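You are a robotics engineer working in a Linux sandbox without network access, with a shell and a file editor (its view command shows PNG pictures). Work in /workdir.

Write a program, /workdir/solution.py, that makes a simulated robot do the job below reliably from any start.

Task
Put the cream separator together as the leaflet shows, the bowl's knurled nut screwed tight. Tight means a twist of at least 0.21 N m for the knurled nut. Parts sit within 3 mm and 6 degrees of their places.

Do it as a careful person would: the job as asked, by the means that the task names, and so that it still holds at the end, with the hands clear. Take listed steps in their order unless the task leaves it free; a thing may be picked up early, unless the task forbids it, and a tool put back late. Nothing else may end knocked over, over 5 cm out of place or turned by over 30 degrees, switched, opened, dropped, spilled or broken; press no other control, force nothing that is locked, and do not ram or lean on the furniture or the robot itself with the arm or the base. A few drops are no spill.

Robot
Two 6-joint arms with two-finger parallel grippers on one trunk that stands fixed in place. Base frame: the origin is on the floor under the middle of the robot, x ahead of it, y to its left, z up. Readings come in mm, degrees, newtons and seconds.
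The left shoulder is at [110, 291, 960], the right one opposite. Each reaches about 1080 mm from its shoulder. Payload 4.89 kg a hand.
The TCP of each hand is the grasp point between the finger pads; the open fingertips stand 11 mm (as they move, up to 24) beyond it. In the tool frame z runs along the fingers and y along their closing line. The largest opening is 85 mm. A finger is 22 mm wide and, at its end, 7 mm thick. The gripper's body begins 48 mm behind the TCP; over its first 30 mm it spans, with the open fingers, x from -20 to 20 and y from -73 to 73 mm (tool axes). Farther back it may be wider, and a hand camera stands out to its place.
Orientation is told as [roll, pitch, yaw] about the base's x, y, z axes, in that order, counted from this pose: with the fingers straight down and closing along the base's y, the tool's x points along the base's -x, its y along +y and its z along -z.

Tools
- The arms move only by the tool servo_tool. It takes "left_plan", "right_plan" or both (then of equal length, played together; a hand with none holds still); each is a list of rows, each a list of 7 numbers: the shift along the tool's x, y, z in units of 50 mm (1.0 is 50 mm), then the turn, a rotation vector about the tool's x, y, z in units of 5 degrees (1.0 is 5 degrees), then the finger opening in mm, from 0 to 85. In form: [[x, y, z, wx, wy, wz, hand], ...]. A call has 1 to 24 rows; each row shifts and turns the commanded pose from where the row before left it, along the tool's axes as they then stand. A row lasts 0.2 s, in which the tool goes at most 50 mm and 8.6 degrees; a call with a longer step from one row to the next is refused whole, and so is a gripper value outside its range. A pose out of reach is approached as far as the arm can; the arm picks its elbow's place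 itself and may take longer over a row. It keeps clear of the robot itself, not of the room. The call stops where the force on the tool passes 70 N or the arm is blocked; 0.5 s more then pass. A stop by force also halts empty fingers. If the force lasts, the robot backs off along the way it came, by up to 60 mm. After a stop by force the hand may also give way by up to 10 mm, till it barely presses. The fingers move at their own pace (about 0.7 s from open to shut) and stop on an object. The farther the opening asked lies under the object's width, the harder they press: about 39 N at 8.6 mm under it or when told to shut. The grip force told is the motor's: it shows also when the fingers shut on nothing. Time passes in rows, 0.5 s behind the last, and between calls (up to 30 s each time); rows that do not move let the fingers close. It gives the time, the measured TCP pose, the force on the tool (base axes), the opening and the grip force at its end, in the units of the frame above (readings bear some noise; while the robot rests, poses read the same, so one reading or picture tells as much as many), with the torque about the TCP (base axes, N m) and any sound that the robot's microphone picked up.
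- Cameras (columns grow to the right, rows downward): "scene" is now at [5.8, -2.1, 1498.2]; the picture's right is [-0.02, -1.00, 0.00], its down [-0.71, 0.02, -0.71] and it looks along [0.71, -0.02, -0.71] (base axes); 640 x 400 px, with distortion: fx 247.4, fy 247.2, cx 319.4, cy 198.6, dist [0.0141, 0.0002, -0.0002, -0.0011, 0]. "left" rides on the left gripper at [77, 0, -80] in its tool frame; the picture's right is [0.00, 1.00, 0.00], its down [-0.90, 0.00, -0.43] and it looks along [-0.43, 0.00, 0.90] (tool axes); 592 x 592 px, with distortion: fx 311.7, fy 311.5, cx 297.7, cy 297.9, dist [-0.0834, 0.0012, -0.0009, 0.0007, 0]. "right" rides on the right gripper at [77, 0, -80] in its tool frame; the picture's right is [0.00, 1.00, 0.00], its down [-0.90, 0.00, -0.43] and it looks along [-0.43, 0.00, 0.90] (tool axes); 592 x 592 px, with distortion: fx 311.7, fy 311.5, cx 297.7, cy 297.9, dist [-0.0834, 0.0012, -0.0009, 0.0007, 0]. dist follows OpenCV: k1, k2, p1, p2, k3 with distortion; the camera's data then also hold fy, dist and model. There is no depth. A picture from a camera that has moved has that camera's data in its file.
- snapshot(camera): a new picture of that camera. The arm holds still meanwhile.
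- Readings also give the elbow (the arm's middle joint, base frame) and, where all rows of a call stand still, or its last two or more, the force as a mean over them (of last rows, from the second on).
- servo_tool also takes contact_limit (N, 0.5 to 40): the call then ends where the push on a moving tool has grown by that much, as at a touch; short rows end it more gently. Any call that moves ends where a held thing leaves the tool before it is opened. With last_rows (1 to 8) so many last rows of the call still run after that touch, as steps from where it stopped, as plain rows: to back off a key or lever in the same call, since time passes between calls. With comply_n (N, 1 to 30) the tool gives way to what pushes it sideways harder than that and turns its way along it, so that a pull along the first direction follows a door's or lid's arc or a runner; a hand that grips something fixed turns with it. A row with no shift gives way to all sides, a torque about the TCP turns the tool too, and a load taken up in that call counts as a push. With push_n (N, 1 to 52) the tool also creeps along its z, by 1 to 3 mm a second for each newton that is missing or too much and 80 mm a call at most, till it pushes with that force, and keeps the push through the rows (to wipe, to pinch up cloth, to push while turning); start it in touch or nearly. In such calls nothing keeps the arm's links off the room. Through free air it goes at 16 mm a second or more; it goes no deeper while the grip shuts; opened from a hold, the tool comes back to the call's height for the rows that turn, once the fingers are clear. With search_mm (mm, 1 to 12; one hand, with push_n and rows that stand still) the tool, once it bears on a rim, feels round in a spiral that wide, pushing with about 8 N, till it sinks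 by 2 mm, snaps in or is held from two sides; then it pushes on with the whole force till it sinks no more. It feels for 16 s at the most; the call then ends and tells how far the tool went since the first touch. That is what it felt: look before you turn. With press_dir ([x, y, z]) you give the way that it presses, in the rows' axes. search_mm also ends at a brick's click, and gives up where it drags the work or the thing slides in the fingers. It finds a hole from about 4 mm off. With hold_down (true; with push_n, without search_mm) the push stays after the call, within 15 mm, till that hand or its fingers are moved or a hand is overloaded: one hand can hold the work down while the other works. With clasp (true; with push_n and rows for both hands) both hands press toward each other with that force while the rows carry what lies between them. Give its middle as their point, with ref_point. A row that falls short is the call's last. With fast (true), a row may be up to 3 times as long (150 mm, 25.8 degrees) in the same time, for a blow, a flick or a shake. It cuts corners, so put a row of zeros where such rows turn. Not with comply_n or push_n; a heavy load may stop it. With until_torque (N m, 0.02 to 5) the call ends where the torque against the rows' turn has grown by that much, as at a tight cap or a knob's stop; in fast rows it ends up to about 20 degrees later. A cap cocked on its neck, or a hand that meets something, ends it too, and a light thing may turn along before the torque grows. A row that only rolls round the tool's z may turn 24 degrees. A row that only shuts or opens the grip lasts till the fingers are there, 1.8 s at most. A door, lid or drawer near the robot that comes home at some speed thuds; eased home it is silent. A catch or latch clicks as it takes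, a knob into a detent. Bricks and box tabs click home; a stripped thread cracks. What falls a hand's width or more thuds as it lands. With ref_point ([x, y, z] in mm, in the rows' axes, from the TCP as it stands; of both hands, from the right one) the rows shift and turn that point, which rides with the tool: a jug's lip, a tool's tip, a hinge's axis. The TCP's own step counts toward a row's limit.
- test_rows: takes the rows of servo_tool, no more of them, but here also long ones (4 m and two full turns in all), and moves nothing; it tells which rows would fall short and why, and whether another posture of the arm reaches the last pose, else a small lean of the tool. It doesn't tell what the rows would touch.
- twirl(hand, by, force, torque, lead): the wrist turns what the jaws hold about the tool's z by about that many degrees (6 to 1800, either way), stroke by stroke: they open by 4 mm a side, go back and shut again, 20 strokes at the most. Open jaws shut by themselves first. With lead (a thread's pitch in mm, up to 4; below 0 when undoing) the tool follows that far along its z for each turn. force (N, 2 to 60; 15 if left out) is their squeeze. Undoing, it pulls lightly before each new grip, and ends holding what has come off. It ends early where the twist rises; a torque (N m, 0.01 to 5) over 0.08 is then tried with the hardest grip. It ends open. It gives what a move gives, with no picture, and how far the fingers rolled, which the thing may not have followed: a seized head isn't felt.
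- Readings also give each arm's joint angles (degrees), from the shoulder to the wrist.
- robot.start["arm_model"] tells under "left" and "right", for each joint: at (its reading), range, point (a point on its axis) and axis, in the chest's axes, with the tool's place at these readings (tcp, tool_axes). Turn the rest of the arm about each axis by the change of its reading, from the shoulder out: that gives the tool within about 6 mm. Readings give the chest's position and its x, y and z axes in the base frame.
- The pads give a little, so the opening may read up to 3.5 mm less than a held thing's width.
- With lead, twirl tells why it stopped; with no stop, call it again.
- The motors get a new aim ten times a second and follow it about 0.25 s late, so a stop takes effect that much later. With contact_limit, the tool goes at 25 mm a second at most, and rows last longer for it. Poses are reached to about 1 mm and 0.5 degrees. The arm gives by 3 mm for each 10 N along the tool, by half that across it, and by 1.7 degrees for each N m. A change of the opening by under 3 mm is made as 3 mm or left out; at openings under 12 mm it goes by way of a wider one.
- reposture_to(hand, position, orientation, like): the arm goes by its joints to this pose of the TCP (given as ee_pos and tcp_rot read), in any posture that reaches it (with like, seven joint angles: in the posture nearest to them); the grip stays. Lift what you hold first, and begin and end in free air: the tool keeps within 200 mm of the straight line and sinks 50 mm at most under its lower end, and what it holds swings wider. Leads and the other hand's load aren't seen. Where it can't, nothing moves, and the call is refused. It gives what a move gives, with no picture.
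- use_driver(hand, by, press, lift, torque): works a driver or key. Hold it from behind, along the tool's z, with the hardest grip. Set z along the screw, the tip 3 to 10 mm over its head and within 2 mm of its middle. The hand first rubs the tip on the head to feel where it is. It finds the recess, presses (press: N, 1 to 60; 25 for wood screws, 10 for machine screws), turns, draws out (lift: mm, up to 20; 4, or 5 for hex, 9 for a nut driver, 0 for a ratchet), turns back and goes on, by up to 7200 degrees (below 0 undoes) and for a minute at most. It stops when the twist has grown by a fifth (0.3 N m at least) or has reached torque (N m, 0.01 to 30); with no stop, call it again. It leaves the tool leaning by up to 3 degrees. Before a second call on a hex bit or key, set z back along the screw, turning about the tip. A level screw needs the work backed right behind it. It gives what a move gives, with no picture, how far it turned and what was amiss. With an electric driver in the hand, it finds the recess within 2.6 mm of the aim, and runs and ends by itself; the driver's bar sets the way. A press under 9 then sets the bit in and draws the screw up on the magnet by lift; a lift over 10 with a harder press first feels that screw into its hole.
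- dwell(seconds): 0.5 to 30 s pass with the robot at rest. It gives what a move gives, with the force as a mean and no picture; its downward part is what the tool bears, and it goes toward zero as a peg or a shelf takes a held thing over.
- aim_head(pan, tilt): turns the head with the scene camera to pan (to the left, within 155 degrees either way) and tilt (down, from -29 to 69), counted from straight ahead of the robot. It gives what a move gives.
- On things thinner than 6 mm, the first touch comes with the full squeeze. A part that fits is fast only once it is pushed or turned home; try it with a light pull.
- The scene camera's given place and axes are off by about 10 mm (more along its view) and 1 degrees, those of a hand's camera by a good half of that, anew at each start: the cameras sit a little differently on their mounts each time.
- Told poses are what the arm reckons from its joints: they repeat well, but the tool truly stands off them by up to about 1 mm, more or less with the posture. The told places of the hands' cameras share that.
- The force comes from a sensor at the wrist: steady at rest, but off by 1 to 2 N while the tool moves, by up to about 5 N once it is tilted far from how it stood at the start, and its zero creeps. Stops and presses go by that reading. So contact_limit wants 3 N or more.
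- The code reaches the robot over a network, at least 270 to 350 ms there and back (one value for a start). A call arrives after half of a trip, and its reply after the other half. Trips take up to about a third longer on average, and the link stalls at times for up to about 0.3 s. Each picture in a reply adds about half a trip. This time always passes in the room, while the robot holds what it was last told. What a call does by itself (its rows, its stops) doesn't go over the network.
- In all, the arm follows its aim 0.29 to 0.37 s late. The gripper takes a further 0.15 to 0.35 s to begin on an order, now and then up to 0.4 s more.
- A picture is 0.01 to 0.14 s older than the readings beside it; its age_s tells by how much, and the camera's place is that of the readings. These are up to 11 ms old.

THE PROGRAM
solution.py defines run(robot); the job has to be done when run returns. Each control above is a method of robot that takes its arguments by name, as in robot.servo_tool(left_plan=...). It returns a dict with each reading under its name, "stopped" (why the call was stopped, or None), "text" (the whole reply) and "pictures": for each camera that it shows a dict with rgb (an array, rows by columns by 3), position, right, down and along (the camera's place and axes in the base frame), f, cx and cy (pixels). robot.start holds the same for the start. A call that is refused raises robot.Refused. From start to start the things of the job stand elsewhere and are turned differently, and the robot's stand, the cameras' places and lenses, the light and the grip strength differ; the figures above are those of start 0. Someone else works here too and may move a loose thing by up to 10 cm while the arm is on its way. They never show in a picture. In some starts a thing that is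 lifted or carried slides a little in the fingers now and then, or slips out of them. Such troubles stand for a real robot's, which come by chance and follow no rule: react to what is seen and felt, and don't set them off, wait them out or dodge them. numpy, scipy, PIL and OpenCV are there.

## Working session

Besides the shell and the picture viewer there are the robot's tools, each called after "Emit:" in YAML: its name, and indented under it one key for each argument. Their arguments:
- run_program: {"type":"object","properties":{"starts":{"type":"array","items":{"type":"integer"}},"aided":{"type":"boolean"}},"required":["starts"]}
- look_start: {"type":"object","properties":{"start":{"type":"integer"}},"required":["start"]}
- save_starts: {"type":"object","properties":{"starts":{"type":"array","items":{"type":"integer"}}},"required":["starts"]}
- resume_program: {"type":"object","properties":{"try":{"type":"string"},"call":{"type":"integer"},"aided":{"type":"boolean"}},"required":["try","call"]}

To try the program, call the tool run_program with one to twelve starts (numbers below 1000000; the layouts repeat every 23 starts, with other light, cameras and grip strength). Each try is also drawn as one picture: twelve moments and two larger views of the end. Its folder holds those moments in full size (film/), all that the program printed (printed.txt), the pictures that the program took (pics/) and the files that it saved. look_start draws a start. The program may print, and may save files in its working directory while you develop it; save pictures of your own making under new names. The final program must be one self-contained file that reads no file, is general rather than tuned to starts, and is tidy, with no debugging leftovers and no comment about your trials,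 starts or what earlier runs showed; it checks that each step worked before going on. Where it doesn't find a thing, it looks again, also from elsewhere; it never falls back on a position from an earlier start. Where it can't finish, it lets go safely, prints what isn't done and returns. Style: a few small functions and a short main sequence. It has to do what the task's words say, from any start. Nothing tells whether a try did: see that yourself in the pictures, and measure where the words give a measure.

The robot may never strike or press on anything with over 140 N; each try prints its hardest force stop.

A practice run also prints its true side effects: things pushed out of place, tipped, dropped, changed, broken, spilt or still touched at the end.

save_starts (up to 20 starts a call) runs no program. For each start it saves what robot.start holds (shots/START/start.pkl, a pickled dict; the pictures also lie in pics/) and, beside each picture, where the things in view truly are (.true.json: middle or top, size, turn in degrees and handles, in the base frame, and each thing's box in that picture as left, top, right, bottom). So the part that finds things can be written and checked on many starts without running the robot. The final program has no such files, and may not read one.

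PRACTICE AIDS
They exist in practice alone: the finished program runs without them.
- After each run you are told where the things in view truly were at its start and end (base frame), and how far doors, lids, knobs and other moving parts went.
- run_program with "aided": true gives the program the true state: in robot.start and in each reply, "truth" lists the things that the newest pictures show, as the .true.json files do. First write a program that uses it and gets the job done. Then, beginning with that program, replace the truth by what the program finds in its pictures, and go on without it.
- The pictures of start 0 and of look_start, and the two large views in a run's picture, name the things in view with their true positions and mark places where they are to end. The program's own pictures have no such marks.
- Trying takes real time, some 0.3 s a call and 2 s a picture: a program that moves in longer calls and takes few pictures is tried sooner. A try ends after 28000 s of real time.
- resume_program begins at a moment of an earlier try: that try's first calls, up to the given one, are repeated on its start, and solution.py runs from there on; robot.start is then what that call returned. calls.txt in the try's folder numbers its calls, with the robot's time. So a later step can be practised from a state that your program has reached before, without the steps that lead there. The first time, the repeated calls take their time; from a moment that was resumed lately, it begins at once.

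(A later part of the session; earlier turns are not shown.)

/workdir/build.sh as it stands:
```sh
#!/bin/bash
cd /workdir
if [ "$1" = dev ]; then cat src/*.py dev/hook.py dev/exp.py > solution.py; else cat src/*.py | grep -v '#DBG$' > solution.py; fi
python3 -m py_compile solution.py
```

```bash
cd /workdir && grep -v "^  #" runs/032_start8/log.txt | cut -c1-200 | head -90
```

```text
MODE tower
sits float chamber [0.63 0.83 2.39] [ 1.67  0.36 -0.  ] 0.61 0.95 1.0
sits float chamber [1.37 1.42 3.67] [ 3.76 -2.97  1.77] 0.86 1.0 1.0
sits float chamber [1.32 1.36 3.75] [ 3.8  -2.91  0.68] 0.86 1.0 1.0
MISHAP the float chamber does not sit right
plan float chamber right 5 30.65078460500019 [ 1.81 -4.43  0.  ] -> -2.0872192862952943e-14 [-0. -0.  0.] [ 680. -440.  740.] 0 cost 1 59.2
spot float chamber [752.3  -98.81 919.75] [ 0.12 -0.48  0.  ] 0.91 1.0 1.0
hold float chamber [-0.41 -0.1  -0.05] [-0.04  0.09  0.01] 0.7 1.0 0.76
hold float chamber [-0.07 -0.06 -0.03] [-0.11 -0.    0.  ] 0.77 1.0 0.76
sits cream spout [2.46 3.3  4.55] [ 3.41 -2.57  0.23] 0.87 1.0 1.0
sits cream spout [2.67 3.34 4.41] [ 3.44 -2.93  1.44] 0.87 0.98 1.0
sits cream spout [2.69 3.54 4.11] [ 3.5  -2.82  0.83] 0.83 0.93 1.0
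  pipe cream spout -87.5 by -16.2 0.5
MISHAP the cream spout does not sit right
plan cream spout right 4 -103.77456915161757 [1.88 4.08 0.  ] -> -2.2412627309620348e-15 [0. 0. 0.] [ 880. -480.  740.] 0 cost 8 4.8
spot cream spout [753.86 -96.03 877.21] [0.13 0.07 0.  ] 0.85 0.57 0.9
  pipe cream spout -103.7 by -0.1 0.69
hold cream spout [ 0.7  -1.47  1.35] [-1.59  0.43  1.49] 0.55 0.73 0.46
hold cream spout [-1.55  0.31 -2.23] [ 0.97  1.68 -0.01] 0.63 0.82 0.48
sits skim milk spout [ 0.89 -0.15  0.41] [ 0.02 -0.03 -0.  ] 0.91 1.0 1.0
plan cream spout right 0 -6.213779490948923e-15 [0. 0. 0.] -> -90.03102028857103 [0. 0. 0.] [751.3 -99.9 873.1] 0 cost 8 4.8
spot cream spout [ 879.89 -480.41  740.  ] [-0.11 -0.41  0.  ] 0.82 0.9 0.9
  pipe cream spout 0.0 by -1.8 0.64
hold cream spout [0.8  1.25 0.22] [ 0.28 -0.3   0.36] 0.62 0.91 0.48
hold cream spout [0.54 0.07 0.22] [ 0.17 -0.23  2.38] 0.69 0.73 0.49
  guide skim milk spout [ 0.1   0.17 -0.  ] 0.9 0.42
put cream spout [ 750.74 -100.09  874.26] over seat 1.1 short -4 [ 0.2 -0.1  1.1]
sits cream spout [-0.9  -0.46 -0.01] [-0.12 -0.15 -0.  ] 0.9 0.7 0.91
  pipe skim milk spout 88.0 by -0.3 0.85
  pipe skim milk spout 87.7 by 2.6 0.94
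  pipe cream spout -90.0 by 1.0 0.8
=== nested cream spout state at call 300
plan float chamber right 0 7.771561172376096e-15 [0. 0. 0.] -> 19.96897971142899 [ 0.  0. -0.] [ 750.41 -100.36  916.  ] 0 cost 0 59.2
spot float chamber [ 680.53 -440.06  740.  ] [ 0.53 -0.06  0.  ] 0.87 1.0 1.0
hold float chamber [ 0.03 -0.28  0.04] [-0.08  0.   -0.  ] 0.81 1.0 0.77
hold float chamber [-0.16  0.09 -0.13] [0.02 0.19 0.  ] 0.78 1.0 0.77
  guide cream spout [ 0.24 -0.29 -0.  ] 0.22 0.09
put float chamber [ 750.56 -100.27  915.91] over seat -0.1 short -4 [-0.1  0.   1.1]
sits float chamber [ 0.25 -0.06  0.22] [-0.13  0.01 -0.01] 0.9 1.0 1.0
=== nested float chamber state at call 319
  strays [([758.0, -102.0, 933.0], 44)]
located float [751.36 -99.   952.71] 177 [750.83 -99.48 968.69] 0.39 0.37 0.99
  strays []
FOUND float [] cpu 11
TRUE [([750.0, -99.0, 943.0], 0, -36.0)]
=== found state at call 341
sits float [-1.17  1.12  0.78] [0.95 0.84 0.  ] 0.55 1.0 0.71
=== nested float state at call 345
plan milk tank right 0 -2.4424906541753444e-15 [13.  0.  0.] -> 19.96897971142899 [13. -0. -0.] [ 750.66 -100.43  951.  ] 0 cost 0 7.5
spot milk tank [ 810.97 -272.43  740.  ] [-0.51  0.05  0.  ] 0.9 1.0 0.94
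draw out [ 30.64 -25.71   3.  ]
hold milk tank [-0.   -1.12 -0.76] [-0.17 -0.2   0.18] 0.8 1.0 0.49
hold milk tank [ 0.22 -0.37 -0.12] [-0.1  -0.01 -0.07] 0.8 1.0 0.49
  guide float chamber [-0.29 -0.72 -0.  ] 0.97 0.14
put milk tank [ 750.62 -100.66  950.88] over seat -0.3 short -4 [ 0.4  0.5 -1.2]
sits milk tank [ 0.1  -0.26  0.3 ] [ 0.02 -0.04 -1.67] 0.88 1.0 0.95
  pipe skim milk spout 90.3 by -0.0 0.95
  pipe cream spout -89.0 by -0.3 0.81
=== build_up milk tank state at call 374
plan tap peg left 89 -149.5757164220127 [ 0. 35.  0.] -> -0.031027141929023117 [  0.   -54.41   0.  ] [ 750.76 -100.68  967.  ] 0 cost 24 37.4
spot tap peg [934.16 415.28 746.06] [-0.16  0.09  0.  ] 0.99 0.72 1.0
hold tap peg [ 0.53 -0.22  0.32] [-0.1   0.2  -0.27] 1.0 0.65 0.78
hold tap peg [0.5  0.07 0.08] [ 0.02 -0.22  0.  ] 0.98 0.7 0.9
  guide milk tank [0.54 1.21 0.  ] 0.74 0.95
put tap peg [751.15 -99.44 967.3 ] over seat 0.3 short -4 [ 0.1 -0.6  0.4]
sits tap peg [ 0.07  1.87 -0.19] [0.25 0.82 1.17] 0.72 0.6 1.0
sits tap peg [ 1.14  1.56 -0.01] [ 0.08 -0.01 -0.34] 0.64 0.54 0.94
  pipe skim milk spout 90.3 by -0.0 0.94
  pipe cream spout -89.3 by 0.1 0.83
=== build_up tap peg state at call 405
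```

```bash
cd /workdir && ./build.sh && python3 dev/lint.py; rm -rf src_033; cp -r src src_033; cp solution.py solution_033.py; grep -n "log(\|DBG\|pickle\|open(" solution.py; wc -l solution.py
```

```text
unused globals {'run', 'AllRound'}
unused methods set() unused attrs set()
long [] lines 2080
big [('hunt', 24), ('survey', 24), ('screw_nut', 25), ('__init__', 23)]
429:        tint = np.log(smooth[..., [0, 2]] / smooth[..., 1:2])
2080 solution.py
```

Emit:
run_program:
  starts: [45,46,47,48,49,50,51,52,53,54]

```text
start 45: the program ran to its end; ended at 1329 s after 492 calls; force stops 0; side effects: none; picture: runs/033_start45/film.png
truly, at the start (base frame, mm): bowl base middle [654.0, 483.0, 781.0], turned -142.0 degrees; rubber seal middle [802.0, 265.0, 766.0], turned -89.0 degrees; cone disc middle [633.0, 178.0, 771.0], turned -89.0 degrees; cone disc middle [632.0, 263.0, 771.0], turned -89.0 degrees; cone disc middle [631.0, 348.0, 771.0], turned -89.0 degrees; cone disc middle [718.0, 179.0, 771.0], turned -89.0 degrees; cone disc middle [717.0, 264.0, 771.0], turned -89.0 degrees; cone disc middle [716.0, 349.0, 771.0], turned -89.0 degrees; necked top disc middle [803.0, 180.0, 778.0], turned -89.0 degrees; bowl hood middle [787.0, 516.0, 768.0], turned 54.0 degrees; skim milk spout middle [651.0, -214.0, 777.0], turned 89.0 degrees; cream spout middle [869.0, -261.0, 765.0], turned 0.0 degrees; float chamber middle [695.0, -563.0, 763.0], turned 7.0 degrees; float middle [948.0, -112.0, 756.0], turned -118.0 degrees; milk tank middle [919.0, -499.0, 791.0], turned -57.0 degrees; tap peg middle [926.0, 53.0, 747.0], turned 67.0 degrees
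truly, at the end (base frame, mm): skim milk spout middle [750.0, 40.0, 854.0], turned -89.0 degrees; cream spout middle [750.0, -40.0, 898.0], turned -90.0 degrees; float chamber middle [749.0, 0.0, 939.0], turned 47.0 degrees; milk tank middle [749.0, 1.0, 1002.0], turned -17.0 degrees; tap peg middle [749.0, 1.0, 1027.0], turned 90.0 degrees
The separator is put together.

start 46: the program ran to its end; ended at 1322 s after 466 calls; force stops 0; side effects: none; picture: runs/033_start46/film.png
truly, at the start (base frame, mm): bowl base middle [655.0, 524.0, 781.0], turned -161.0 degrees; rubber seal middle [825.0, 268.0, 766.0], turned -90.0 degrees; cone disc middle [655.0, 183.0, 771.0], turned -90.0 degrees; cone disc middle [655.0, 268.0, 771.0], turned -90.0 degrees; cone disc middle [654.0, 353.0, 771.0], turned -90.0 degrees; cone disc middle [740.0, 183.0, 771.0], turned -90.0 degrees; cone disc middle [740.0, 268.0, 771.0], turned -90.0 degrees; cone disc middle [739.0, 353.0, 771.0], turned -90.0 degrees; necked top disc middle [825.0, 183.0, 778.0], turned -90.0 degrees; bowl hood middle [871.0, 494.0, 768.0], turned 143.0 degrees; skim milk spout middle [686.0, -232.0, 777.0], turned 88.0 degrees; cream spout middle [975.0, -172.0, 765.0], turned 180.0 degrees; float chamber middle [668.0, -433.0, 763.0], turned 13.0 degrees; float middle [630.0, 70.0, 756.0], turned -32.0 degrees; milk tank middle [882.0, -469.0, 791.0], turned 6.0 degrees; tap peg middle [748.0, 112.0, 747.0], turned -92.0 degrees
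truly, at the end (base frame, mm): skim milk spout middle [750.0, 39.0, 854.0], turned -89.0 degrees; cream spout middle [750.0, -39.0, 898.0], turned -90.0 degrees; float chamber middle [750.0, 0.0, 939.0], turned 44.0 degrees; milk tank middle [751.0, 0.0, 1002.0], turned 46.0 degrees; tap peg middle [751.0, 0.0, 1027.0], turned 90.0 degrees
The separator is put together.

start 47: the program ran to its end; ended at 1208 s after 441 calls; force stops 0; side effects: none; picture: runs/033_start47/film.png
truly, at the start (base frame, mm): bowl base middle [702.0, 619.0, 781.0], turned -9.0 degrees; rubber seal middle [808.0, 358.0, 766.0], turned -92.0 degrees; cone disc middle [635.0, 279.0, 771.0], turned -92.0 degrees; cone disc middle [638.0, 364.0, 771.0], turned -92.0 degrees; cone disc middle [641.0, 449.0, 771.0], turned -92.0 degrees; cone disc middle [720.0, 276.0, 771.0], turned -92.0 degrees; cone disc middle [723.0, 361.0, 771.0], turned -92.0 degrees; cone disc middle [726.0, 446.0, 771.0], turned -92.0 degrees; necked top disc middle [805.0, 273.0, 778.0], turned -92.0 degrees; bowl hood middle [817.0, 624.0, 768.0], turned -49.0 degrees; skim milk spout middle [680.0, -79.0, 777.0], turned -69.0 degrees; cream spout middle [991.0, -115.0, 765.0], turned -3.0 degrees; float chamber middle [635.0, -322.0, 763.0], turned -139.0 degrees; float middle [1015.0, 16.0, 756.0], turned 162.0 degrees; milk tank middle [870.0, -352.0, 791.0], turned 106.0 degrees; tap peg middle [655.0, 518.0, 747.0], turned -115.0 degrees
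truly, at the end (base frame, mm): skim milk spout middle [749.0, 140.0, 854.0], turned -90.0 degrees; cream spout middle [747.0, 60.0, 898.0], turned -92.0 degrees; float chamber middle [750.0, 98.0, 939.0], turned -109.0 degrees; milk tank middle [749.0, 99.0, 1002.0], turned 157.0 degrees; tap peg middle [749.0, 100.0, 1027.0], turned 90.0 degrees; drying board middle [723.0, 361.0, 761.0], turned -92.0 degrees
The separator is put together.

start 48: the program ran to its end; ended at 1226 s after 456 calls; force stops 0; side effects: none; picture: runs/033_start48/film.png
truly, at the start (base frame, mm): bowl base middle [695.0, 500.0, 781.0], turned 25.0 degrees; rubber seal middle [914.0, 242.0, 766.0], turned -87.0 degrees; cone disc middle [748.0, 149.0, 771.0], turned -87.0 degrees; cone disc middle [744.0, 234.0, 771.0], turned -87.0 degrees; cone disc middle [740.0, 319.0, 771.0], turned -87.0 degrees; cone disc middle [833.0, 153.0, 771.0], turned -87.0 degrees; cone disc middle [829.0, 238.0, 771.0], turned -87.0 degrees; cone disc middle [825.0, 323.0, 771.0], turned -87.0 degrees; necked top disc middle [918.0, 157.0, 778.0], turned -87.0 degrees; bowl hood middle [902.0, 488.0, 768.0], turned -129.0 degrees; skim milk spout middle [642.0, -224.0, 777.0], turned -73.0 degrees; cream spout middle [903.0, -240.0, 765.0], turned 170.0 degrees; float chamber middle [759.0, -469.0, 763.0], turned 80.0 degrees; float middle [879.0, -91.0, 756.0], turned -96.0 degrees; milk tank middle [973.0, -536.0, 791.0], turned 22.0 degrees; tap peg middle [622.0, 441.0, 747.0], turned -96.0 degrees
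truly, at the end (base frame, mm): skim milk spout middle [750.0, -10.0, 854.0], turned -91.0 degrees; cream spout middle [748.0, -90.0, 898.0], turned -91.0 degrees; float chamber middle [748.0, -51.0, 939.0], turned 110.0 degrees; milk tank middle [749.0, -51.0, 1002.0], turned 47.0 degrees; tap peg middle [748.0, -51.0, 1027.0], turned 90.0 degrees
The separator is put together.

start 49: the program ran to its end; ended at 1531 s after 529 calls; force stops 0; side effects: none; picture: runs/033_start49/film.png
truly, at the start (base frame, mm): bowl base middle [754.0, 482.0, 781.0], turned 123.0 degrees; rubber seal middle [866.0, 248.0, 766.0], turned -86.0 degrees; cone disc middle [702.0, 152.0, 771.0], turned -86.0 degrees; cone disc middle [697.0, 237.0, 771.0], turned -86.0 degrees; cone disc middle [691.0, 322.0, 771.0], turned -86.0 degrees; cone disc middle [787.0, 158.0, 771.0], turned -86.0 degrees; cone disc middle [781.0, 243.0, 771.0], turned -86.0 degrees; cone disc middle [776.0, 328.0, 771.0], turned -86.0 degrees; necked top disc middle [872.0, 163.0, 778.0], turned -86.0 degrees; bowl hood middle [953.0, 454.0, 768.0], turned 93.0 degrees; skim milk spout middle [778.0, -230.0, 777.0], turned -134.0 degrees; cream spout middle [1112.0, -263.0, 765.0], turned 0.0 degrees; float chamber middle [751.0, -508.0, 763.0], turned 169.0 degrees; float middle [958.0, 81.0, 756.0], turned -82.0 degrees; milk tank middle [994.0, -556.0, 791.0], turned -81.0 degrees; tap peg middle [946.0, 277.0, 747.0], turned 25.0 degrees
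truly, at the end (base frame, mm): skim milk spout middle [800.0, -12.0, 854.0], turned -90.0 degrees; cream spout middle [800.0, -91.0, 898.0], turned -90.0 degrees; float chamber middle [800.0, -51.0, 939.0], turned 176.0 degrees; milk tank middle [799.0, -51.0, 1002.0], turned -61.0 degrees; tap peg middle [799.0, -51.0, 1027.0], turned 90.0 degrees
Mishap: the hand lost its load or did not get through
Mishap: the hand lost its load or did not get through
The separator is put together.

start 50: the program ran to its end; ended at 2758 s after 1026 calls; force stops 0; side effects: none; picture: runs/033_start50/film.png
truly, at the start (base frame, mm): bowl base middle [689.0, 389.0, 781.0], turned 112.0 degrees; rubber seal middle [813.0, 190.0, 766.0], turned -93.0 degrees; cone disc middle [639.0, 115.0, 771.0], turned -93.0 degrees; cone disc middle [644.0, 200.0, 771.0], turned -93.0 degrees; cone disc middle [649.0, 285.0, 771.0], turned -93.0 degrees; cone disc middle [724.0, 111.0, 771.0], turned -93.0 degrees; cone disc middle [728.0, 195.0, 771.0], turned -93.0 degrees; cone disc middle [733.0, 280.0, 771.0], turned -93.0 degrees; necked top disc middle [808.0, 106.0, 778.0], turned -93.0 degrees; bowl hood middle [918.0, 285.0, 768.0], turned -167.0 degrees; skim milk spout middle [722.0, -225.0, 777.0], turned -179.0 degrees; cream spout middle [1028.0, -259.0, 765.0], turned -10.0 degrees; float chamber middle [693.0, -477.0, 763.0], turned 169.0 degrees; float middle [882.0, -127.0, 756.0], turned 158.0 degrees; milk tank middle [924.0, -538.0, 791.0], turned -144.0 degrees; tap peg middle [713.0, 466.0, 747.0], turned 120.0 degrees
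truly, at the end (base frame, mm): skim milk spout middle [751.0, -11.0, 854.0], turned -90.0 degrees; cream spout middle [751.0, -91.0, 898.0], turned -91.0 degrees; float chamber middle [750.0, -51.0, 939.0], turned -151.0 degrees; milk tank middle [749.0, -50.0, 1002.0], turned -114.0 degrees; tap peg middle [747.0, -50.0, 1027.0], turned 90.0 degrees
Mishap: the tap peg does not sit right
Mishap: the tap peg does not sit right
Mishap: the tap peg does not sit right
Mishap: the tap peg does not sit right
Mishap: the tap peg does not sit right
Mishap: the tap peg does not sit right
Mishap: the tap peg does not sit right
Mishap: the tap peg does not sit right
Mishap: the tap peg does not sit right
Mishap: the tap peg does not sit right
Mishap: the tap peg does not sit right
Mishap: the tap peg does not sit right
Mishap: the tap peg does not sit right
Mishap: the tap peg does not sit right
Mishap: the tap peg does not sit right
Mishap: the tap peg does not sit right
Stopped, as trying again did not help. Not done: fit the tap peg

start 51: the program ran to its end; ended at 1327 s after 474 calls; force stops 0; side effects: none; picture: runs/033_start51/film.png
truly, at the start (base frame, mm): bowl base middle [792.0, 430.0, 781.0], turned 87.0 degrees; rubber seal middle [829.0, 206.0, 766.0], turned -87.0 degrees; cone disc middle [663.0, 113.0, 771.0], turned -87.0 degrees; cone disc middle [659.0, 198.0, 771.0], turned -87.0 degrees; cone disc middle [655.0, 282.0, 771.0], turned -87.0 degrees; cone disc middle [748.0, 117.0, 771.0], turned -87.0 degrees; cone disc middle [744.0, 202.0, 771.0], turned -87.0 degrees; cone disc middle [740.0, 287.0, 771.0], turned -87.0 degrees; necked top disc middle [833.0, 121.0, 778.0], turned -87.0 degrees; bowl hood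 middle [670.0, 422.0, 768.0], turned 83.0 degrees; skim milk spout middle [670.0, -293.0, 777.0], turned 89.0 degrees; cream spout middle [912.0, -281.0, 765.0], turned 54.0 degrees; float chamber middle [760.0, -486.0, 763.0], turned 83.0 degrees; float middle [956.0, -93.0, 756.0], turned 26.0 degrees; milk tank middle [971.0, -536.0, 791.0], turned -156.0 degrees; tap peg middle [888.0, 40.0, 747.0], turned -45.0 degrees
truly, at the end (base frame, mm): skim milk spout middle [750.0, -11.0, 854.0], turned -90.0 degrees; cream spout middle [749.0, -89.0, 898.0], turned -90.0 degrees; float chamber middle [748.0, -50.0, 939.0], turned 123.0 degrees; milk tank middle [748.0, -49.0, 1002.0], turned -137.0 degrees; tap peg middle [748.0, -49.0, 1027.0], turned 90.0 degrees
The separator is put together.

start 52: the program ran to its end; ended at 1519 s after 552 calls; force stops 0; side effects: none; picture: runs/033_start52/film.png
truly, at the start (base frame, mm): bowl base middle [707.0, 531.0, 781.0], turned -3.0 degrees; rubber seal middle [858.0, 230.0, 766.0], turned -92.0 degrees; cone disc middle [686.0, 150.0, 771.0], turned -92.0 degrees; cone disc middle [688.0, 235.0, 771.0], turned -92.0 degrees; cone disc middle [691.0, 320.0, 771.0], turned -92.0 degrees; cone disc middle [771.0, 148.0, 771.0], turned -92.0 degrees; cone disc middle [773.0, 233.0, 771.0], turned -92.0 degrees; cone disc middle [776.0, 318.0, 771.0], turned -92.0 degrees; necked top disc middle [856.0, 145.0, 778.0], turned -92.0 degrees; bowl hood middle [956.0, 473.0, 768.0], turned -173.0 degrees; skim milk spout middle [661.0, -235.0, 777.0], turned 94.0 degrees; cream spout middle [854.0, -268.0, 765.0], turned -106.0 degrees; float chamber middle [684.0, -526.0, 763.0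], turned 77.0 degrees; float middle [637.0, 26.0, 756.0], turned -152.0 degrees; milk tank middle [875.0, -496.0, 791.0], turned 179.0 degrees; tap peg middle [625.0, 337.0, 750.0], turned 17.0 degrees
truly, at the end (base frame, mm): skim milk spout middle [751.0, 40.0, 854.0], turned -91.0 degrees; cream spout middle [751.0, -39.0, 898.0], turned -90.0 degrees; float chamber middle [749.0, 0.0, 939.0], turned 117.0 degrees; milk tank middle [750.0, 0.0, 1002.0], turned -145.0 degrees; tap peg middle [750.0, 0.0, 1027.0], turned 90.0 degrees
Mishap: the hand lost its load or did not get through
Mishap: the hand lost its load or did not get through
Mishap: the fingers met something on the way to the tap peg
The separator is put together.

start 53: the program ran to its end; ended at 1376 s after 499 calls; force stops 0; side effects: none; picture: runs/033_start53/film.png
truly, at the start (base frame, mm): bowl base middle [807.0, 556.0, 781.0], turned 12.0 degrees; rubber seal middle [866.0, 324.0, 766.0], turned -91.0 degrees; cone disc middle [695.0, 241.0, 771.0], turned -91.0 degrees; cone disc middle [696.0, 326.0, 771.0], turned -91.0 degrees; cone disc middle [697.0, 411.0, 771.0], turned -91.0 degrees; cone disc middle [780.0, 240.0, 771.0], turned -91.0 degrees; cone disc middle [781.0, 325.0, 771.0], turned -91.0 degrees; cone disc middle [782.0, 410.0, 771.0], turned -91.0 degrees; necked top disc middle [865.0, 239.0, 778.0], turned -91.0 degrees; bowl hood middle [977.0, 524.0, 768.0], turned 146.0 degrees; skim milk spout middle [717.0, -224.0, 777.0], turned 86.0 degrees; cream spout middle [880.0, -172.0, 765.0], turned -99.0 degrees; float chamber middle [840.0, -463.0, 763.0], turned -134.0 degrees; float middle [720.0, 153.0, 756.0], turned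 99.0 degrees; milk tank middle [1095.0, -343.0, 791.0], turned -96.0 degrees; tap peg middle [985.0, 227.0, 747.0], turned 9.0 degrees
truly, at the end (base frame, mm): skim milk spout middle [800.0, 90.0, 854.0], turned -90.0 degrees; cream spout middle [800.0, 10.0, 898.0], turned -90.0 degrees; float chamber middle [799.0, 49.0, 939.0], turned -103.0 degrees; milk tank middle [800.0, 49.0, 1002.0], turned -127.0 degrees; tap peg middle [801.0, 49.0, 1027.0], turned 90.0 degrees
The separator is put together.

start 54: the program ran to its end; ended at 1285 s after 466 calls; force stops 0; side effects: none; picture: runs/033_start54/film.png
truly, at the start (base frame, mm): bowl base middle [673.0, 370.0, 781.0], turned 43.0 degrees; rubber seal middle [825.0, 155.0, 766.0], turned -94.0 degrees; cone disc middle [650.0, 81.0, 771.0], turned -94.0 degrees; cone disc middle [655.0, 166.0, 771.0], turned -94.0 degrees; cone disc middle [661.0, 251.0, 771.0], turned -94.0 degrees; cone disc middle [735.0, 76.0, 771.0], turned -94.0 degrees; cone disc middle [740.0, 161.0, 771.0], turned -94.0 degrees; cone disc middle [746.0, 245.0, 771.0], turned -94.0 degrees; necked top disc middle [820.0, 70.0, 778.0], turned -94.0 degrees; bowl hood middle [784.0, 450.0, 768.0], turned 110.0 degrees; skim milk spout middle [672.0, -362.0, 777.0], turned 82.0 degrees; cream spout middle [940.0, -280.0, 765.0], turned -158.0 degrees; float chamber middle [726.0, -580.0, 763.0], turned 43.0 degrees; float middle [619.0, -154.0, 756.0], turned -11.0 degrees; milk tank middle [978.0, -519.0, 791.0], turned 83.0 degrees; tap peg middle [908.0, 288.0, 747.0], turned 20.0 degrees
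truly, at the end (base frame, mm): skim milk spout middle [750.0, -61.0, 854.0], turned -90.0 degrees; cream spout middle [749.0, -139.0, 898.0], turned -91.0 degrees; float chamber middle [750.0, -100.0, 939.0], turned 74.0 degrees; milk tank middle [750.0, -100.0, 1002.0], turned 133.0 degrees; tap peg middle [749.0, -100.0, 1027.0], turned 90.0 degrees
The separator is put together.
```

```bash
cd /workdir && cat dev/centre.py dev/fin.py; ls runs/033_start50 runs/033_start50/pics | head -30; ls runs/033_start50/pics | wc -l; sed -n 1,5p runs/033_start50/calls.txt; wc -l runs/033_start50/calls.txt
```

```text
import sys, json, re, glob, numpy as np
for run in sorted(sum([glob.glob(f'/workdir/runs/{a}*') for a in sys.argv[1:]], [])):
    try: T = [json.loads(l) for l in open(run + '/truth.txt')]
    except Exception: continue
    last = {}
    for n, things in T:
        for nm, c, tilt, yaw in things: last[nm] = (np.array(c), tilt, yaw)
    if 'bowl base' not in last: continue
    h = np.round(last['bowl base'][0][:2] / 50) * 50
    out = []
    for nm in ('skim milk spout', 'cream spout', 'float chamber', 'float', 'milk tank', 'tap peg'):
        if nm not in last: continue
        c, tilt, yaw = last[nm]; p = c[:2].copy()
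        if 'spout' in nm: p = p + (40 if 'skim' in nm else -40) * np.array([np.cos(np.radians(yaw)), np.sin(np.radians(yaw))])
        out.append(f"{nm[:7]} {np.round(p - h, 1)} z{c[2]:.0f} t{tilt}")
    print(run[-11:], h, ' | '.join(out))
    L = open(run + '/log.txt').read().split('\n')
    for l in L:
        if re.match(r'(put|sits) (skim|cream|float chamber|milk|tap)', l) and '-v' in sys.argv: print('     ', l[:150])
"""fin.py RUN first last : montage of the program's own pictures of a final-build run, with the tool's place."""
import sys, glob, json, os, numpy as np
from PIL import Image, ImageDraw
run = glob.glob(f'/workdir/runs/{sys.argv[1]}*')[0]; a, b = map(int, sys.argv[2:4]); sc = float(sys.argv[4]) if len(sys.argv) > 4 else 0.6
fs = [f for f in sorted(glob.glob(run + '/pics/*.png')) if a <= int(os.path.basename(f)[:3]) <= b and 'scene' not in f]
w = int(592 * sc); cols = min(len(fs), 1800 // w); im = Image.new('RGB', (w * cols, w * -(-len(fs) // cols)))
for i, f in enumerate(fs):
    j = json.load(open(f[:-3] + 'json')); r, d, al = (np.array(j[k]) for k in ('right', 'down', 'along'))
    z = -0.43 * d + 0.9 * al; x = -0.9 * d - 0.43 * al; tcp = np.array(j['position']) - 77 * x + 80 * z
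    t = Image.open(f).convert('RGB').resize((w, w)); ImageDraw.Draw(t).text((4, 4), os.path.basename(f)[:-4] + f' {tcp.round()}', fill='yellow'); im.paste(t, (w * (i % cols), w * (i // cols)))
    print(os.path.basename(f), tcp.round(), 'fingers', z.round(2), 'x', x.round(2))
im.save('/workdir/pics/m.png')
runs/033_start50:
calls.txt
film
film.png
pics
printed.txt
solution.py

runs/033_start50/pics:
000_left.json
000_left.png
000_right.json
000_right.png
000_scene.json
000_scene.png
004_left.json
004_left.png
006_left.json
006_left.png
009_left.json
009_left.png
011_left.json
011_left.png
014_left.json
014_left.png
016_left.json
016_left.png
019_left.json
019_left.png
021_left.json
660
1 3.0 s servo_tool
2 5.5 s servo_tool
3 5.8 s snapshot
4 8.0 s servo_tool
5 8.3 s snapshot
1026 runs/033_start50/calls.txt
```

View /workdir/runs/033_start50/film.png

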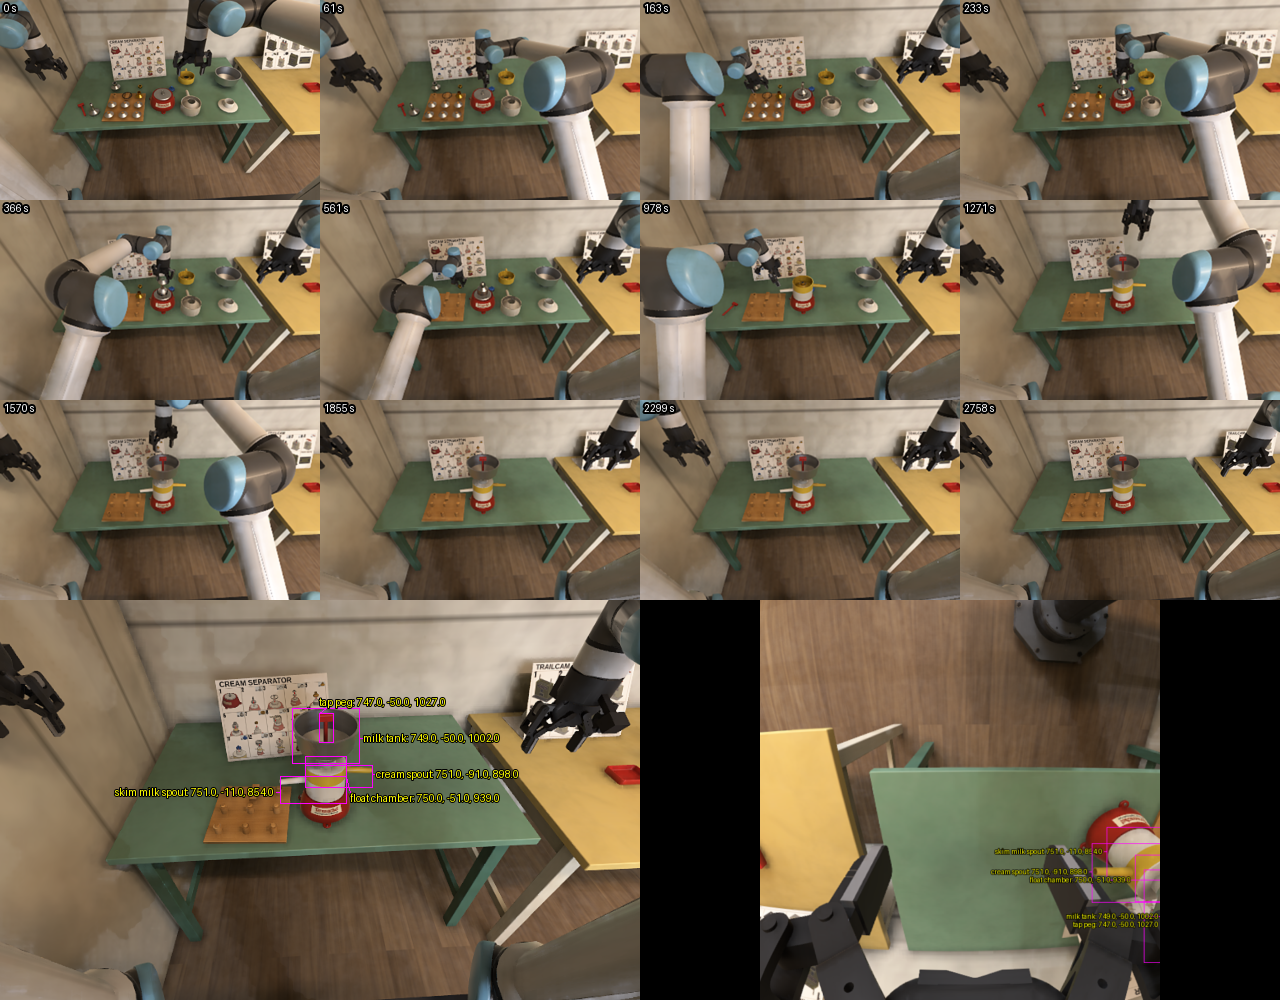

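```bash
cd /workdir && ls runs/033_start50/pics/*.png | sed 's/.*\///' | awk -F_ '$1>=430 && $1<=620' | tr '\n' ' '; awk '$1>=430 && $1<=620' runs/033_start50/calls.txt | awk '{printf "%s:%s:%s ", $1,$2,substr($4,1,4)}'; python3 dev/fin.py 033_start50 435 530 0.5
```

```text
430_right.png 433_right.png 440_right.png 443_right.png 450_right.png 453_right.png 463_right.png 466_right.png 471_right.png 474_right.png 483_right.png 487_left.png 491_right.png 495_left.png 504_left.png 508_left.png 515_left.png 517_left.png 519_left.png 524_right.png 526_right.png 529_right.png 533_left.png 535_left.png 537_left.png 540_right.png 542_right.png 544_right.png 547_left.png 549_left.png 551_left.png 555_right.png 557_right.png 559_right.png 561_right.png 566_left.png 568_left.png 570_left.png 574_left.png 576_left.png 578_left.png 581_right.png 584_right.png 586_right.png 589_right.png 591_right.png 593_right.png 595_right.png 597_right.png 599_right.png 601_right.png 606_left.png 609_left.png 611_left.png 615_left.png 617_left.png 619_left.png 430:1153.1:serv 431:1155.2:serv 432:1157.2:serv 433:1158.7:serv 434:1159.0:snap 435:1163.0:serv 436:1167.3:serv 437:1169.2:serv 438:1169.5:snap 439:1175.0:serv 440:1179.2:serv 441:1180.8:serv 442:1181.1:snap 443:1186.6:serv 444:1192.5:serv 445:1194.3:serv 446:1194.6:snap 447:1197.0:serv 448:1200.5:serv 449:1201.9:serv 450:1203.4:serv 451:1204.7:serv 452:1206.6:serv 453:1208.9:serv 454:1209.2:snap 455:1215.4:serv 456:1218.3:serv 457:1222.8:serv 458:1223.2:snap 459:1224.9:serv 460:1230.1:serv 461:1232.1:serv 462:1234.2:serv 463:1236.2:serv 464:1237.7:serv 465:1238.0:snap 466:1241.7:serv 467:1242.0:snap 468:1248.3:serv 469:1248.6:snap 470:1250.9:serv 471:1252.4:serv 472:1257.2:serv 473:1261.5:serv 474:1261.8:snap 475:1266.4:serv 476:1266.7:snap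 477:1271.2:serv 478:1271.5:snap 479:1282.5:serv 480:1287.6:serv 481:1289.7:serv 482:1290.0:snap 483:1292.6:serv 484:1292.9:snap 485:1295.9:serv 486:1296.2:snap 487:1300.2:serv 488:1302.5:serv 489:1302.8:snap 490:1305.3:serv 491:1305.7:snap 492:1308.6:serv 493:1308.9:snap 494:1313.1:serv 495:1320.2:serv 496:1320.5:snap 497:1325.1:serv 498:1325.4:snap 499:1330.0:serv 500:1330.3:snap 501:1343.8:serv 502:1348.0:serv 503:1348.3:snap 504:1350.3:serv 505:1350.6:snap 506:1354.5:serv 507:1354.8:snap 508:1361.0:serv 509:1361.3:snap 510:1363.6:serv 511:1365.1:serv 512:1369.1:serv 513:1373.9:serv 514:1374.2:snap 515:1378.8:serv 516:1379.2:snap 517:1383.8:serv 518:1384.1:snap 519:1398.2:serv 520:1399.7:serv 521:1401.8:serv 522:1402.1:snap 523:1404.7:serv 524:1405.0:snap 525:1408.0:serv 526:1408.3:snap 527:1412.3:serv 528:1414.4:serv 529:1414.7:snap 530:1417.3:serv 531:1417.6:snap 532:1420.5:serv 533:1420.8:snap 534:1424.8:serv 535:1432.4:serv 536:1432.7:snap 537:1437.3:serv 538:1437.6:snap 539:1442.2:serv 540:1442.5:snap 541:1458.8:serv 542:1459.1:snap 543:1461.1:serv 544:1461.5:snap 545:1465.4:serv 546:1465.7:snap 547:1472.0:serv 548:1472.3:snap 549:1474.5:serv 550:1476.0:serv 551:1479.9:serv 552:1484.5:serv 553:1484.8:snap 554:1489.4:serv 555:1489.7:snap 556:1494.4:serv 557:1494.7:snap 558:1508.4:serv 559:1509.9:serv 560:1511.8:serv 561:1512.2:snap 562:1514.7:serv 563:1515.0:snap 564:1518.0:serv 565:1518.3:snap 566:1522.4:serv 567:1524.1:serv 568:1524.4:snap 569:1527.0:serv 570:1527.3:snap 571:1530.3:serv 572:1530.6:snap 573:1534.2:serv 574:1541.2:serv 575:1541.5:snap 576:1546.1:serv 577:1546.4:snap 578:1551.0:serv 579:1551.3:snap 580:1566.0:serv 581:1567.5:serv 582:1567.8:snap 583:1569.8:serv 584:1570.1:snap 585:1574.0:serv 586:1574.3:snap 587:1580.7:serv 588:1581.0:snap 589:1583.2:serv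 590:1584.7:serv 591:1588.7:serv 592:1593.9:serv 593:1594.2:snap 594:1598.9:serv 595:1599.2:snap 596:1603.8:serv 597:1604.1:snap 598:1617.2:serv 599:1618.7:serv 600:1621.0:serv 601:1621.3:snap 602:1623.9:serv 603:1624.2:snap 604:1627.3:serv 605:1627.7:snap 606:1631.4:serv 607:1633.8:serv 608:1634.0:snap 609:1636.6:serv 610:1636.9:snap 611:1639.9:serv 612:1640.2:snap 613:1644.4:serv 614:1651.6:serv 615:1651.9:snap 616:1655.3:serv 617:1655.6:snap 618:1659.5:serv 619:1659.8:snap 620:1666.0:serv 440_right.png [ 750.  -50. 1011.] fingers [-0. -0. -1.] x [-0.87 -0.5   0.  ]
443_right.png [ 883. -127.  824.] fingers [ 0.  0. -1.] x [-0.94 -0.34 -0.  ]
450_right.png [ 882. -126.  812.] fingers [-0.01  0.   -1.  ] x [-0.94 -0.35  0.  ]
453_right.png [ 750.  -52. 1017.] fingers [ 0.02  0.02 -1.  ] x [-0.86 -0.5  -0.02]
463_right.png [ 749.  -51. 1021.] fingers [ 0.01  0.02 -1.  ] x [-0.86 -0.5  -0.02]
466_right.png [ 910. -623.  897.] fingers [ 0.04  0.22 -0.97] x [-0.98  0.18 -0.  ]
471_right.png [ 910. -623.  868.] fingers [ 0.03  0.22 -0.97] x [-0.98  0.18  0.01]
474_right.png [ 780. -131. 1073.] fingers [-0.08  0.21 -0.97] x [-0.94 -0.33  0.01]
483_right.png [ 780. -132. 1115.] fingers [-0.08  0.22 -0.97] x [-0.94 -0.32  0.  ]
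487_left.png [750.  92. 942.] fingers [-0.   -0.34 -0.94] x [ 0.    0.94 -0.34]
491_right.png [ 750. -193.  973.] fingers [-0.    0.34 -0.94] x [-0.   -0.94 -0.34]
495_left.png [767. 396. 807.] fingers [-0.5   0.29 -0.81] x [-0.7   0.41  0.58]
504_left.png [766. 396. 796.] fingers [-0.5   0.28 -0.81] x [-0.71  0.4   0.58]
508_left.png [ 732.  -52. 1118.] fingers [ 0.8  -0.   -0.59] x [-0.59 -0.01 -0.8 ]
515_left.png [ 732.  -50. 1147.] fingers [ 0.8  -0.01 -0.59] x [-0.59 -0.   -0.8 ]
517_left.png [ 721.  -31. 1137.] fingers [-0. -0. -1.] x [-0.69 -0.72  0.  ]
519_left.png [ 721.  -31. 1137.] fingers [ 0.  0. -1.] x [0.41 0.91 0.  ]
524_right.png [ 707.  -53. 1210.] fingers [ 0.08 -0.24 -0.96] x [-0.3   0.92 -0.26]
526_right.png [ 733.  -61. 1210.] fingers [ 0.22  0.13 -0.96] x [-0.85 -0.45 -0.26]
529_right.png [ 718.  -91. 1211.] fingers [-0.15  0.2  -0.97] x [ 0.6  -0.76 -0.25]
```

View /workdir/pics/m.png

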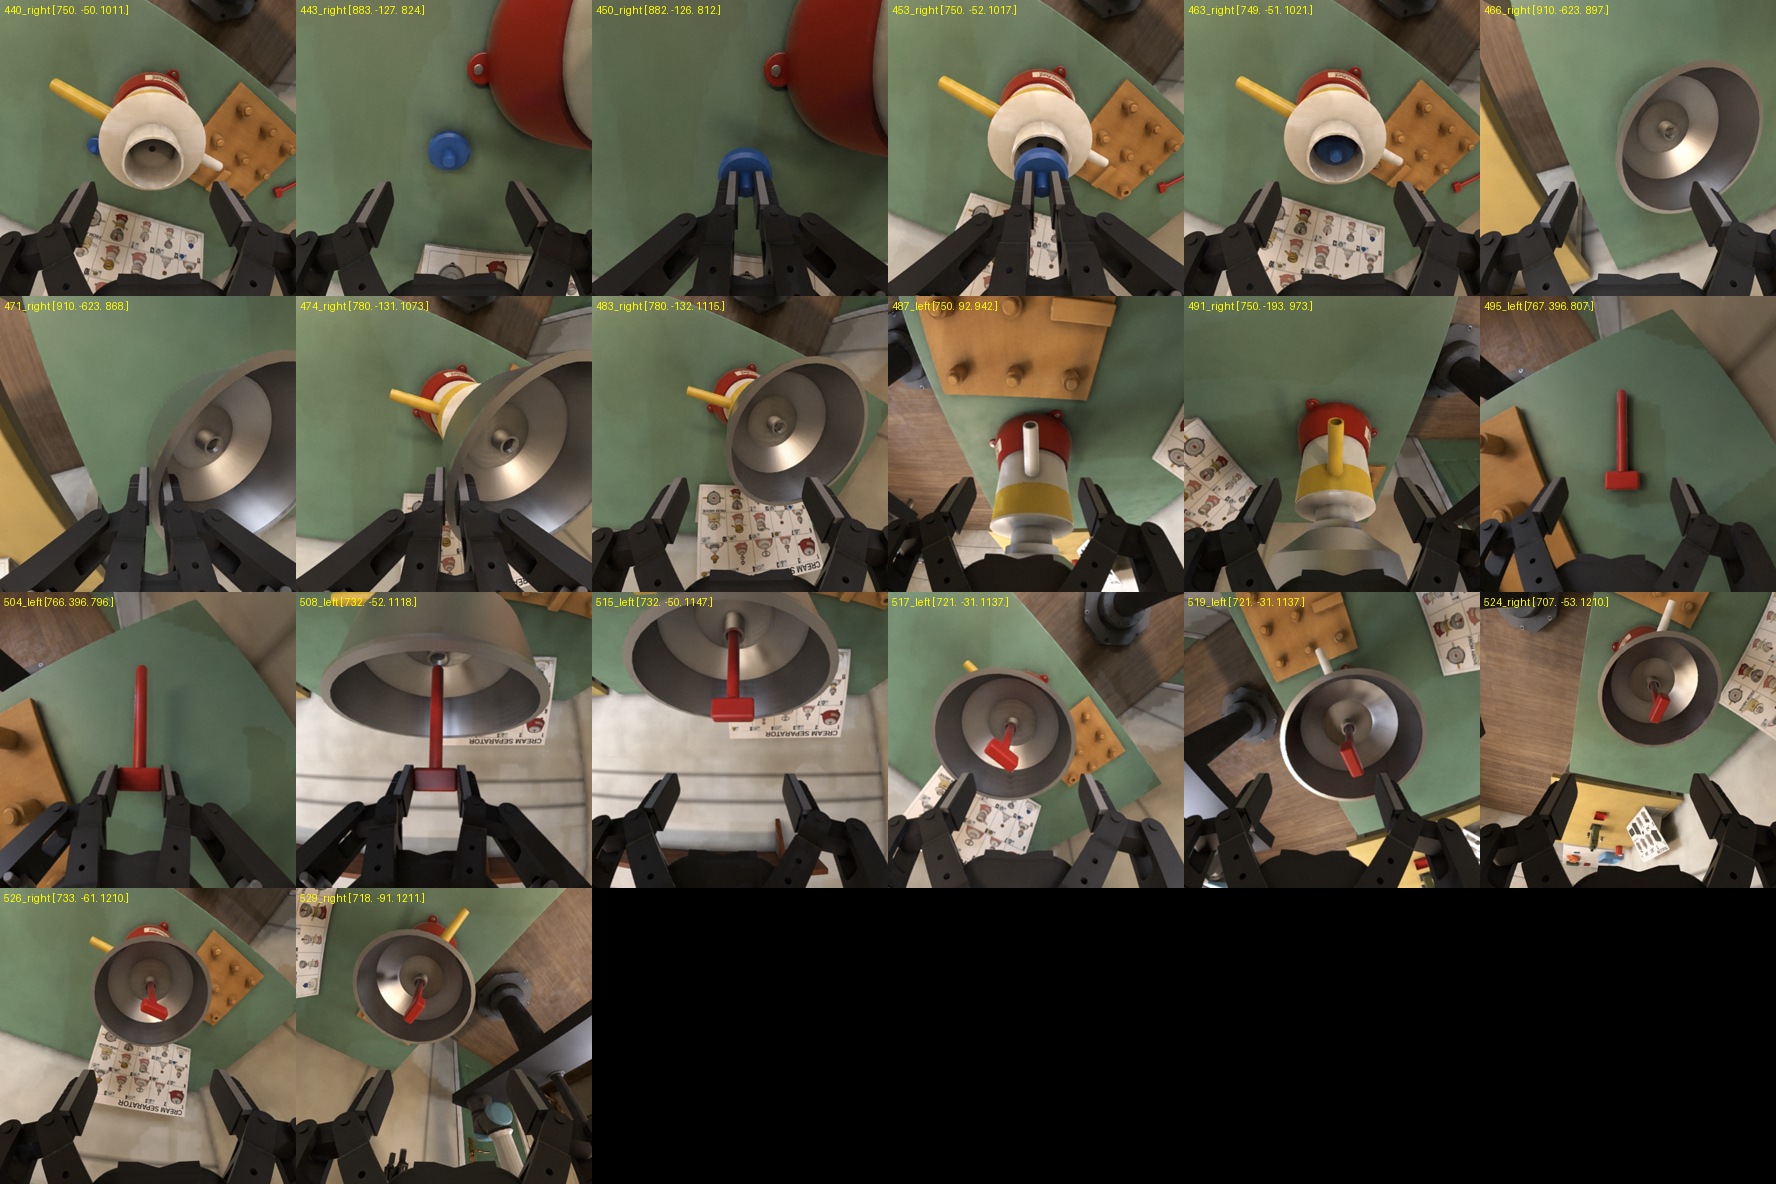

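```bash
cd /workdir && cat runs/033_start50/pics/515_left.json; echo; ls dev; cat dev/t_sit.py | head -40; cat dev/common.py 2>/dev/null | head -40
```

```text
{"position": [621.9, -50.1, 1133.0], "right": [0.0042, 1.0, -0.0068], "down": [0.1907, 0.0058, 0.9816], "along": [0.9816, -0.0055, -0.1906], "f": 311.7, "cx": 297.7, "cy": 297.9, "fy": 311.5, "dist": [-0.0834, 0.0012, -0.0009, 0.0007, 0], "model": "radial", "age_s": 0.036}
ba.py
base.py
centre.py
chk.py
col.py
drops.py
dry.py
ed.py
exp.py
exp_bowl.py
exp_flat.py
exp_main.py
exp_put.py
exp_rows.py
fin.py
fitlab.py
hook.py
lab.json
lg.sh
lgl.sh
lint.py
mk_pegset.py
mont.py
off.py
show.py
t1.py
t2.py
t3.py
t4.py
t5.py
t_bench.py
t_cal.py
t_cock.py
t_dims.py
t_gap.py
t_half.py
t_half2.py
t_hit.py
t_loc.py
t_loc2.py
t_path.py
t_peg.py
t_peg44.py
t_pegfar.py
t_pegin.py
t_prof.py
t_rec.py
t_ring.py
t_rows.py
t_search.py
t_sit.py
t_sur.py
t_tip.py
t_tip2.py
t_tip3.py
t_why.py
tr.py
exec(open('/workdir/dev/off.py').read())
from multiprocessing import Pool
def cases(run):
    L=open(f'/workdir/runs/{run}/log.txt').read().split('\n');out=[];st=None
    for i,l in enumerate(L):
        m=re.match(r'=== .* state at call (\d+)',l)
        if m: st=int(m[1])
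        m=re.match(r'sits (\D*?) \[',l);k=re.match(r'  #(\d+) snap',L[i-1])
        if m and k and st and m[1] in [s.name for s in LARGE] and not L[i-3].startswith('sits'): out.append((run,int(k[1]),st,m[1]))
    return out
def one(c):
    run,n,st,name=c
    arms,bench,_=pstate(f'/workdir/runs/{run}/state_{st:04d}.pkl');seat=next(s for s in TOWER if s.shape.name==name);shape=seat.shape
    views=pviews(run,arms,n,n);t0=time.time()
    while bench.seated(shape): bench.stack.pop()
    if not bench.seated(seat.guide): return None
    goal=bench.goals(seat)[0];screens=[t for t in bench.stack if t.shape in (BASE,CHAMBER,TANK)]
    seen=best_of(fit(views,shape,goal.shifted(z*UP),(1,1,3),(2,2,3),screens) for z in (0,3,6,-3))
    if seen.match>=0.8: return None
    c=polish(views,shape,[goal@Pose(3*UP,turn(5*towards(a))) for a in range(0,360,45)],screens)
    T=None
    try:
        for l in open(f'/workdir/runs/{run}/truth.txt'):
            k,t=json.loads(l)
            if k==n: T=[x[2] for x in t if x[0]==name]
    except Exception: pass
    return f"{run} {n} {name[:12]:12} {seen.match:.2f} t{Thing(shape,seen.pose).tilt:.1f} -> {c.match:.2f} t{Thing(shape,c.pose).tilt:.1f} {'COCKED' if c.match>seen.match+.08 and Thing(shape,c.pose).tilt>2.2 else ''} true {T} {time.time()-t0:.0f}s"
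C=sum([cases(os.path.basename(r)) for r in sorted(glob.glob('/workdir/runs/030_*')+glob.glob('/workdir/runs/025_*')+glob.glob('/workdir/runs/027_*'))],[]);print(len(C))
with Pool(2) as p:
    for o in p.imap(one,C):
        if o: print(o,flush=True)
```

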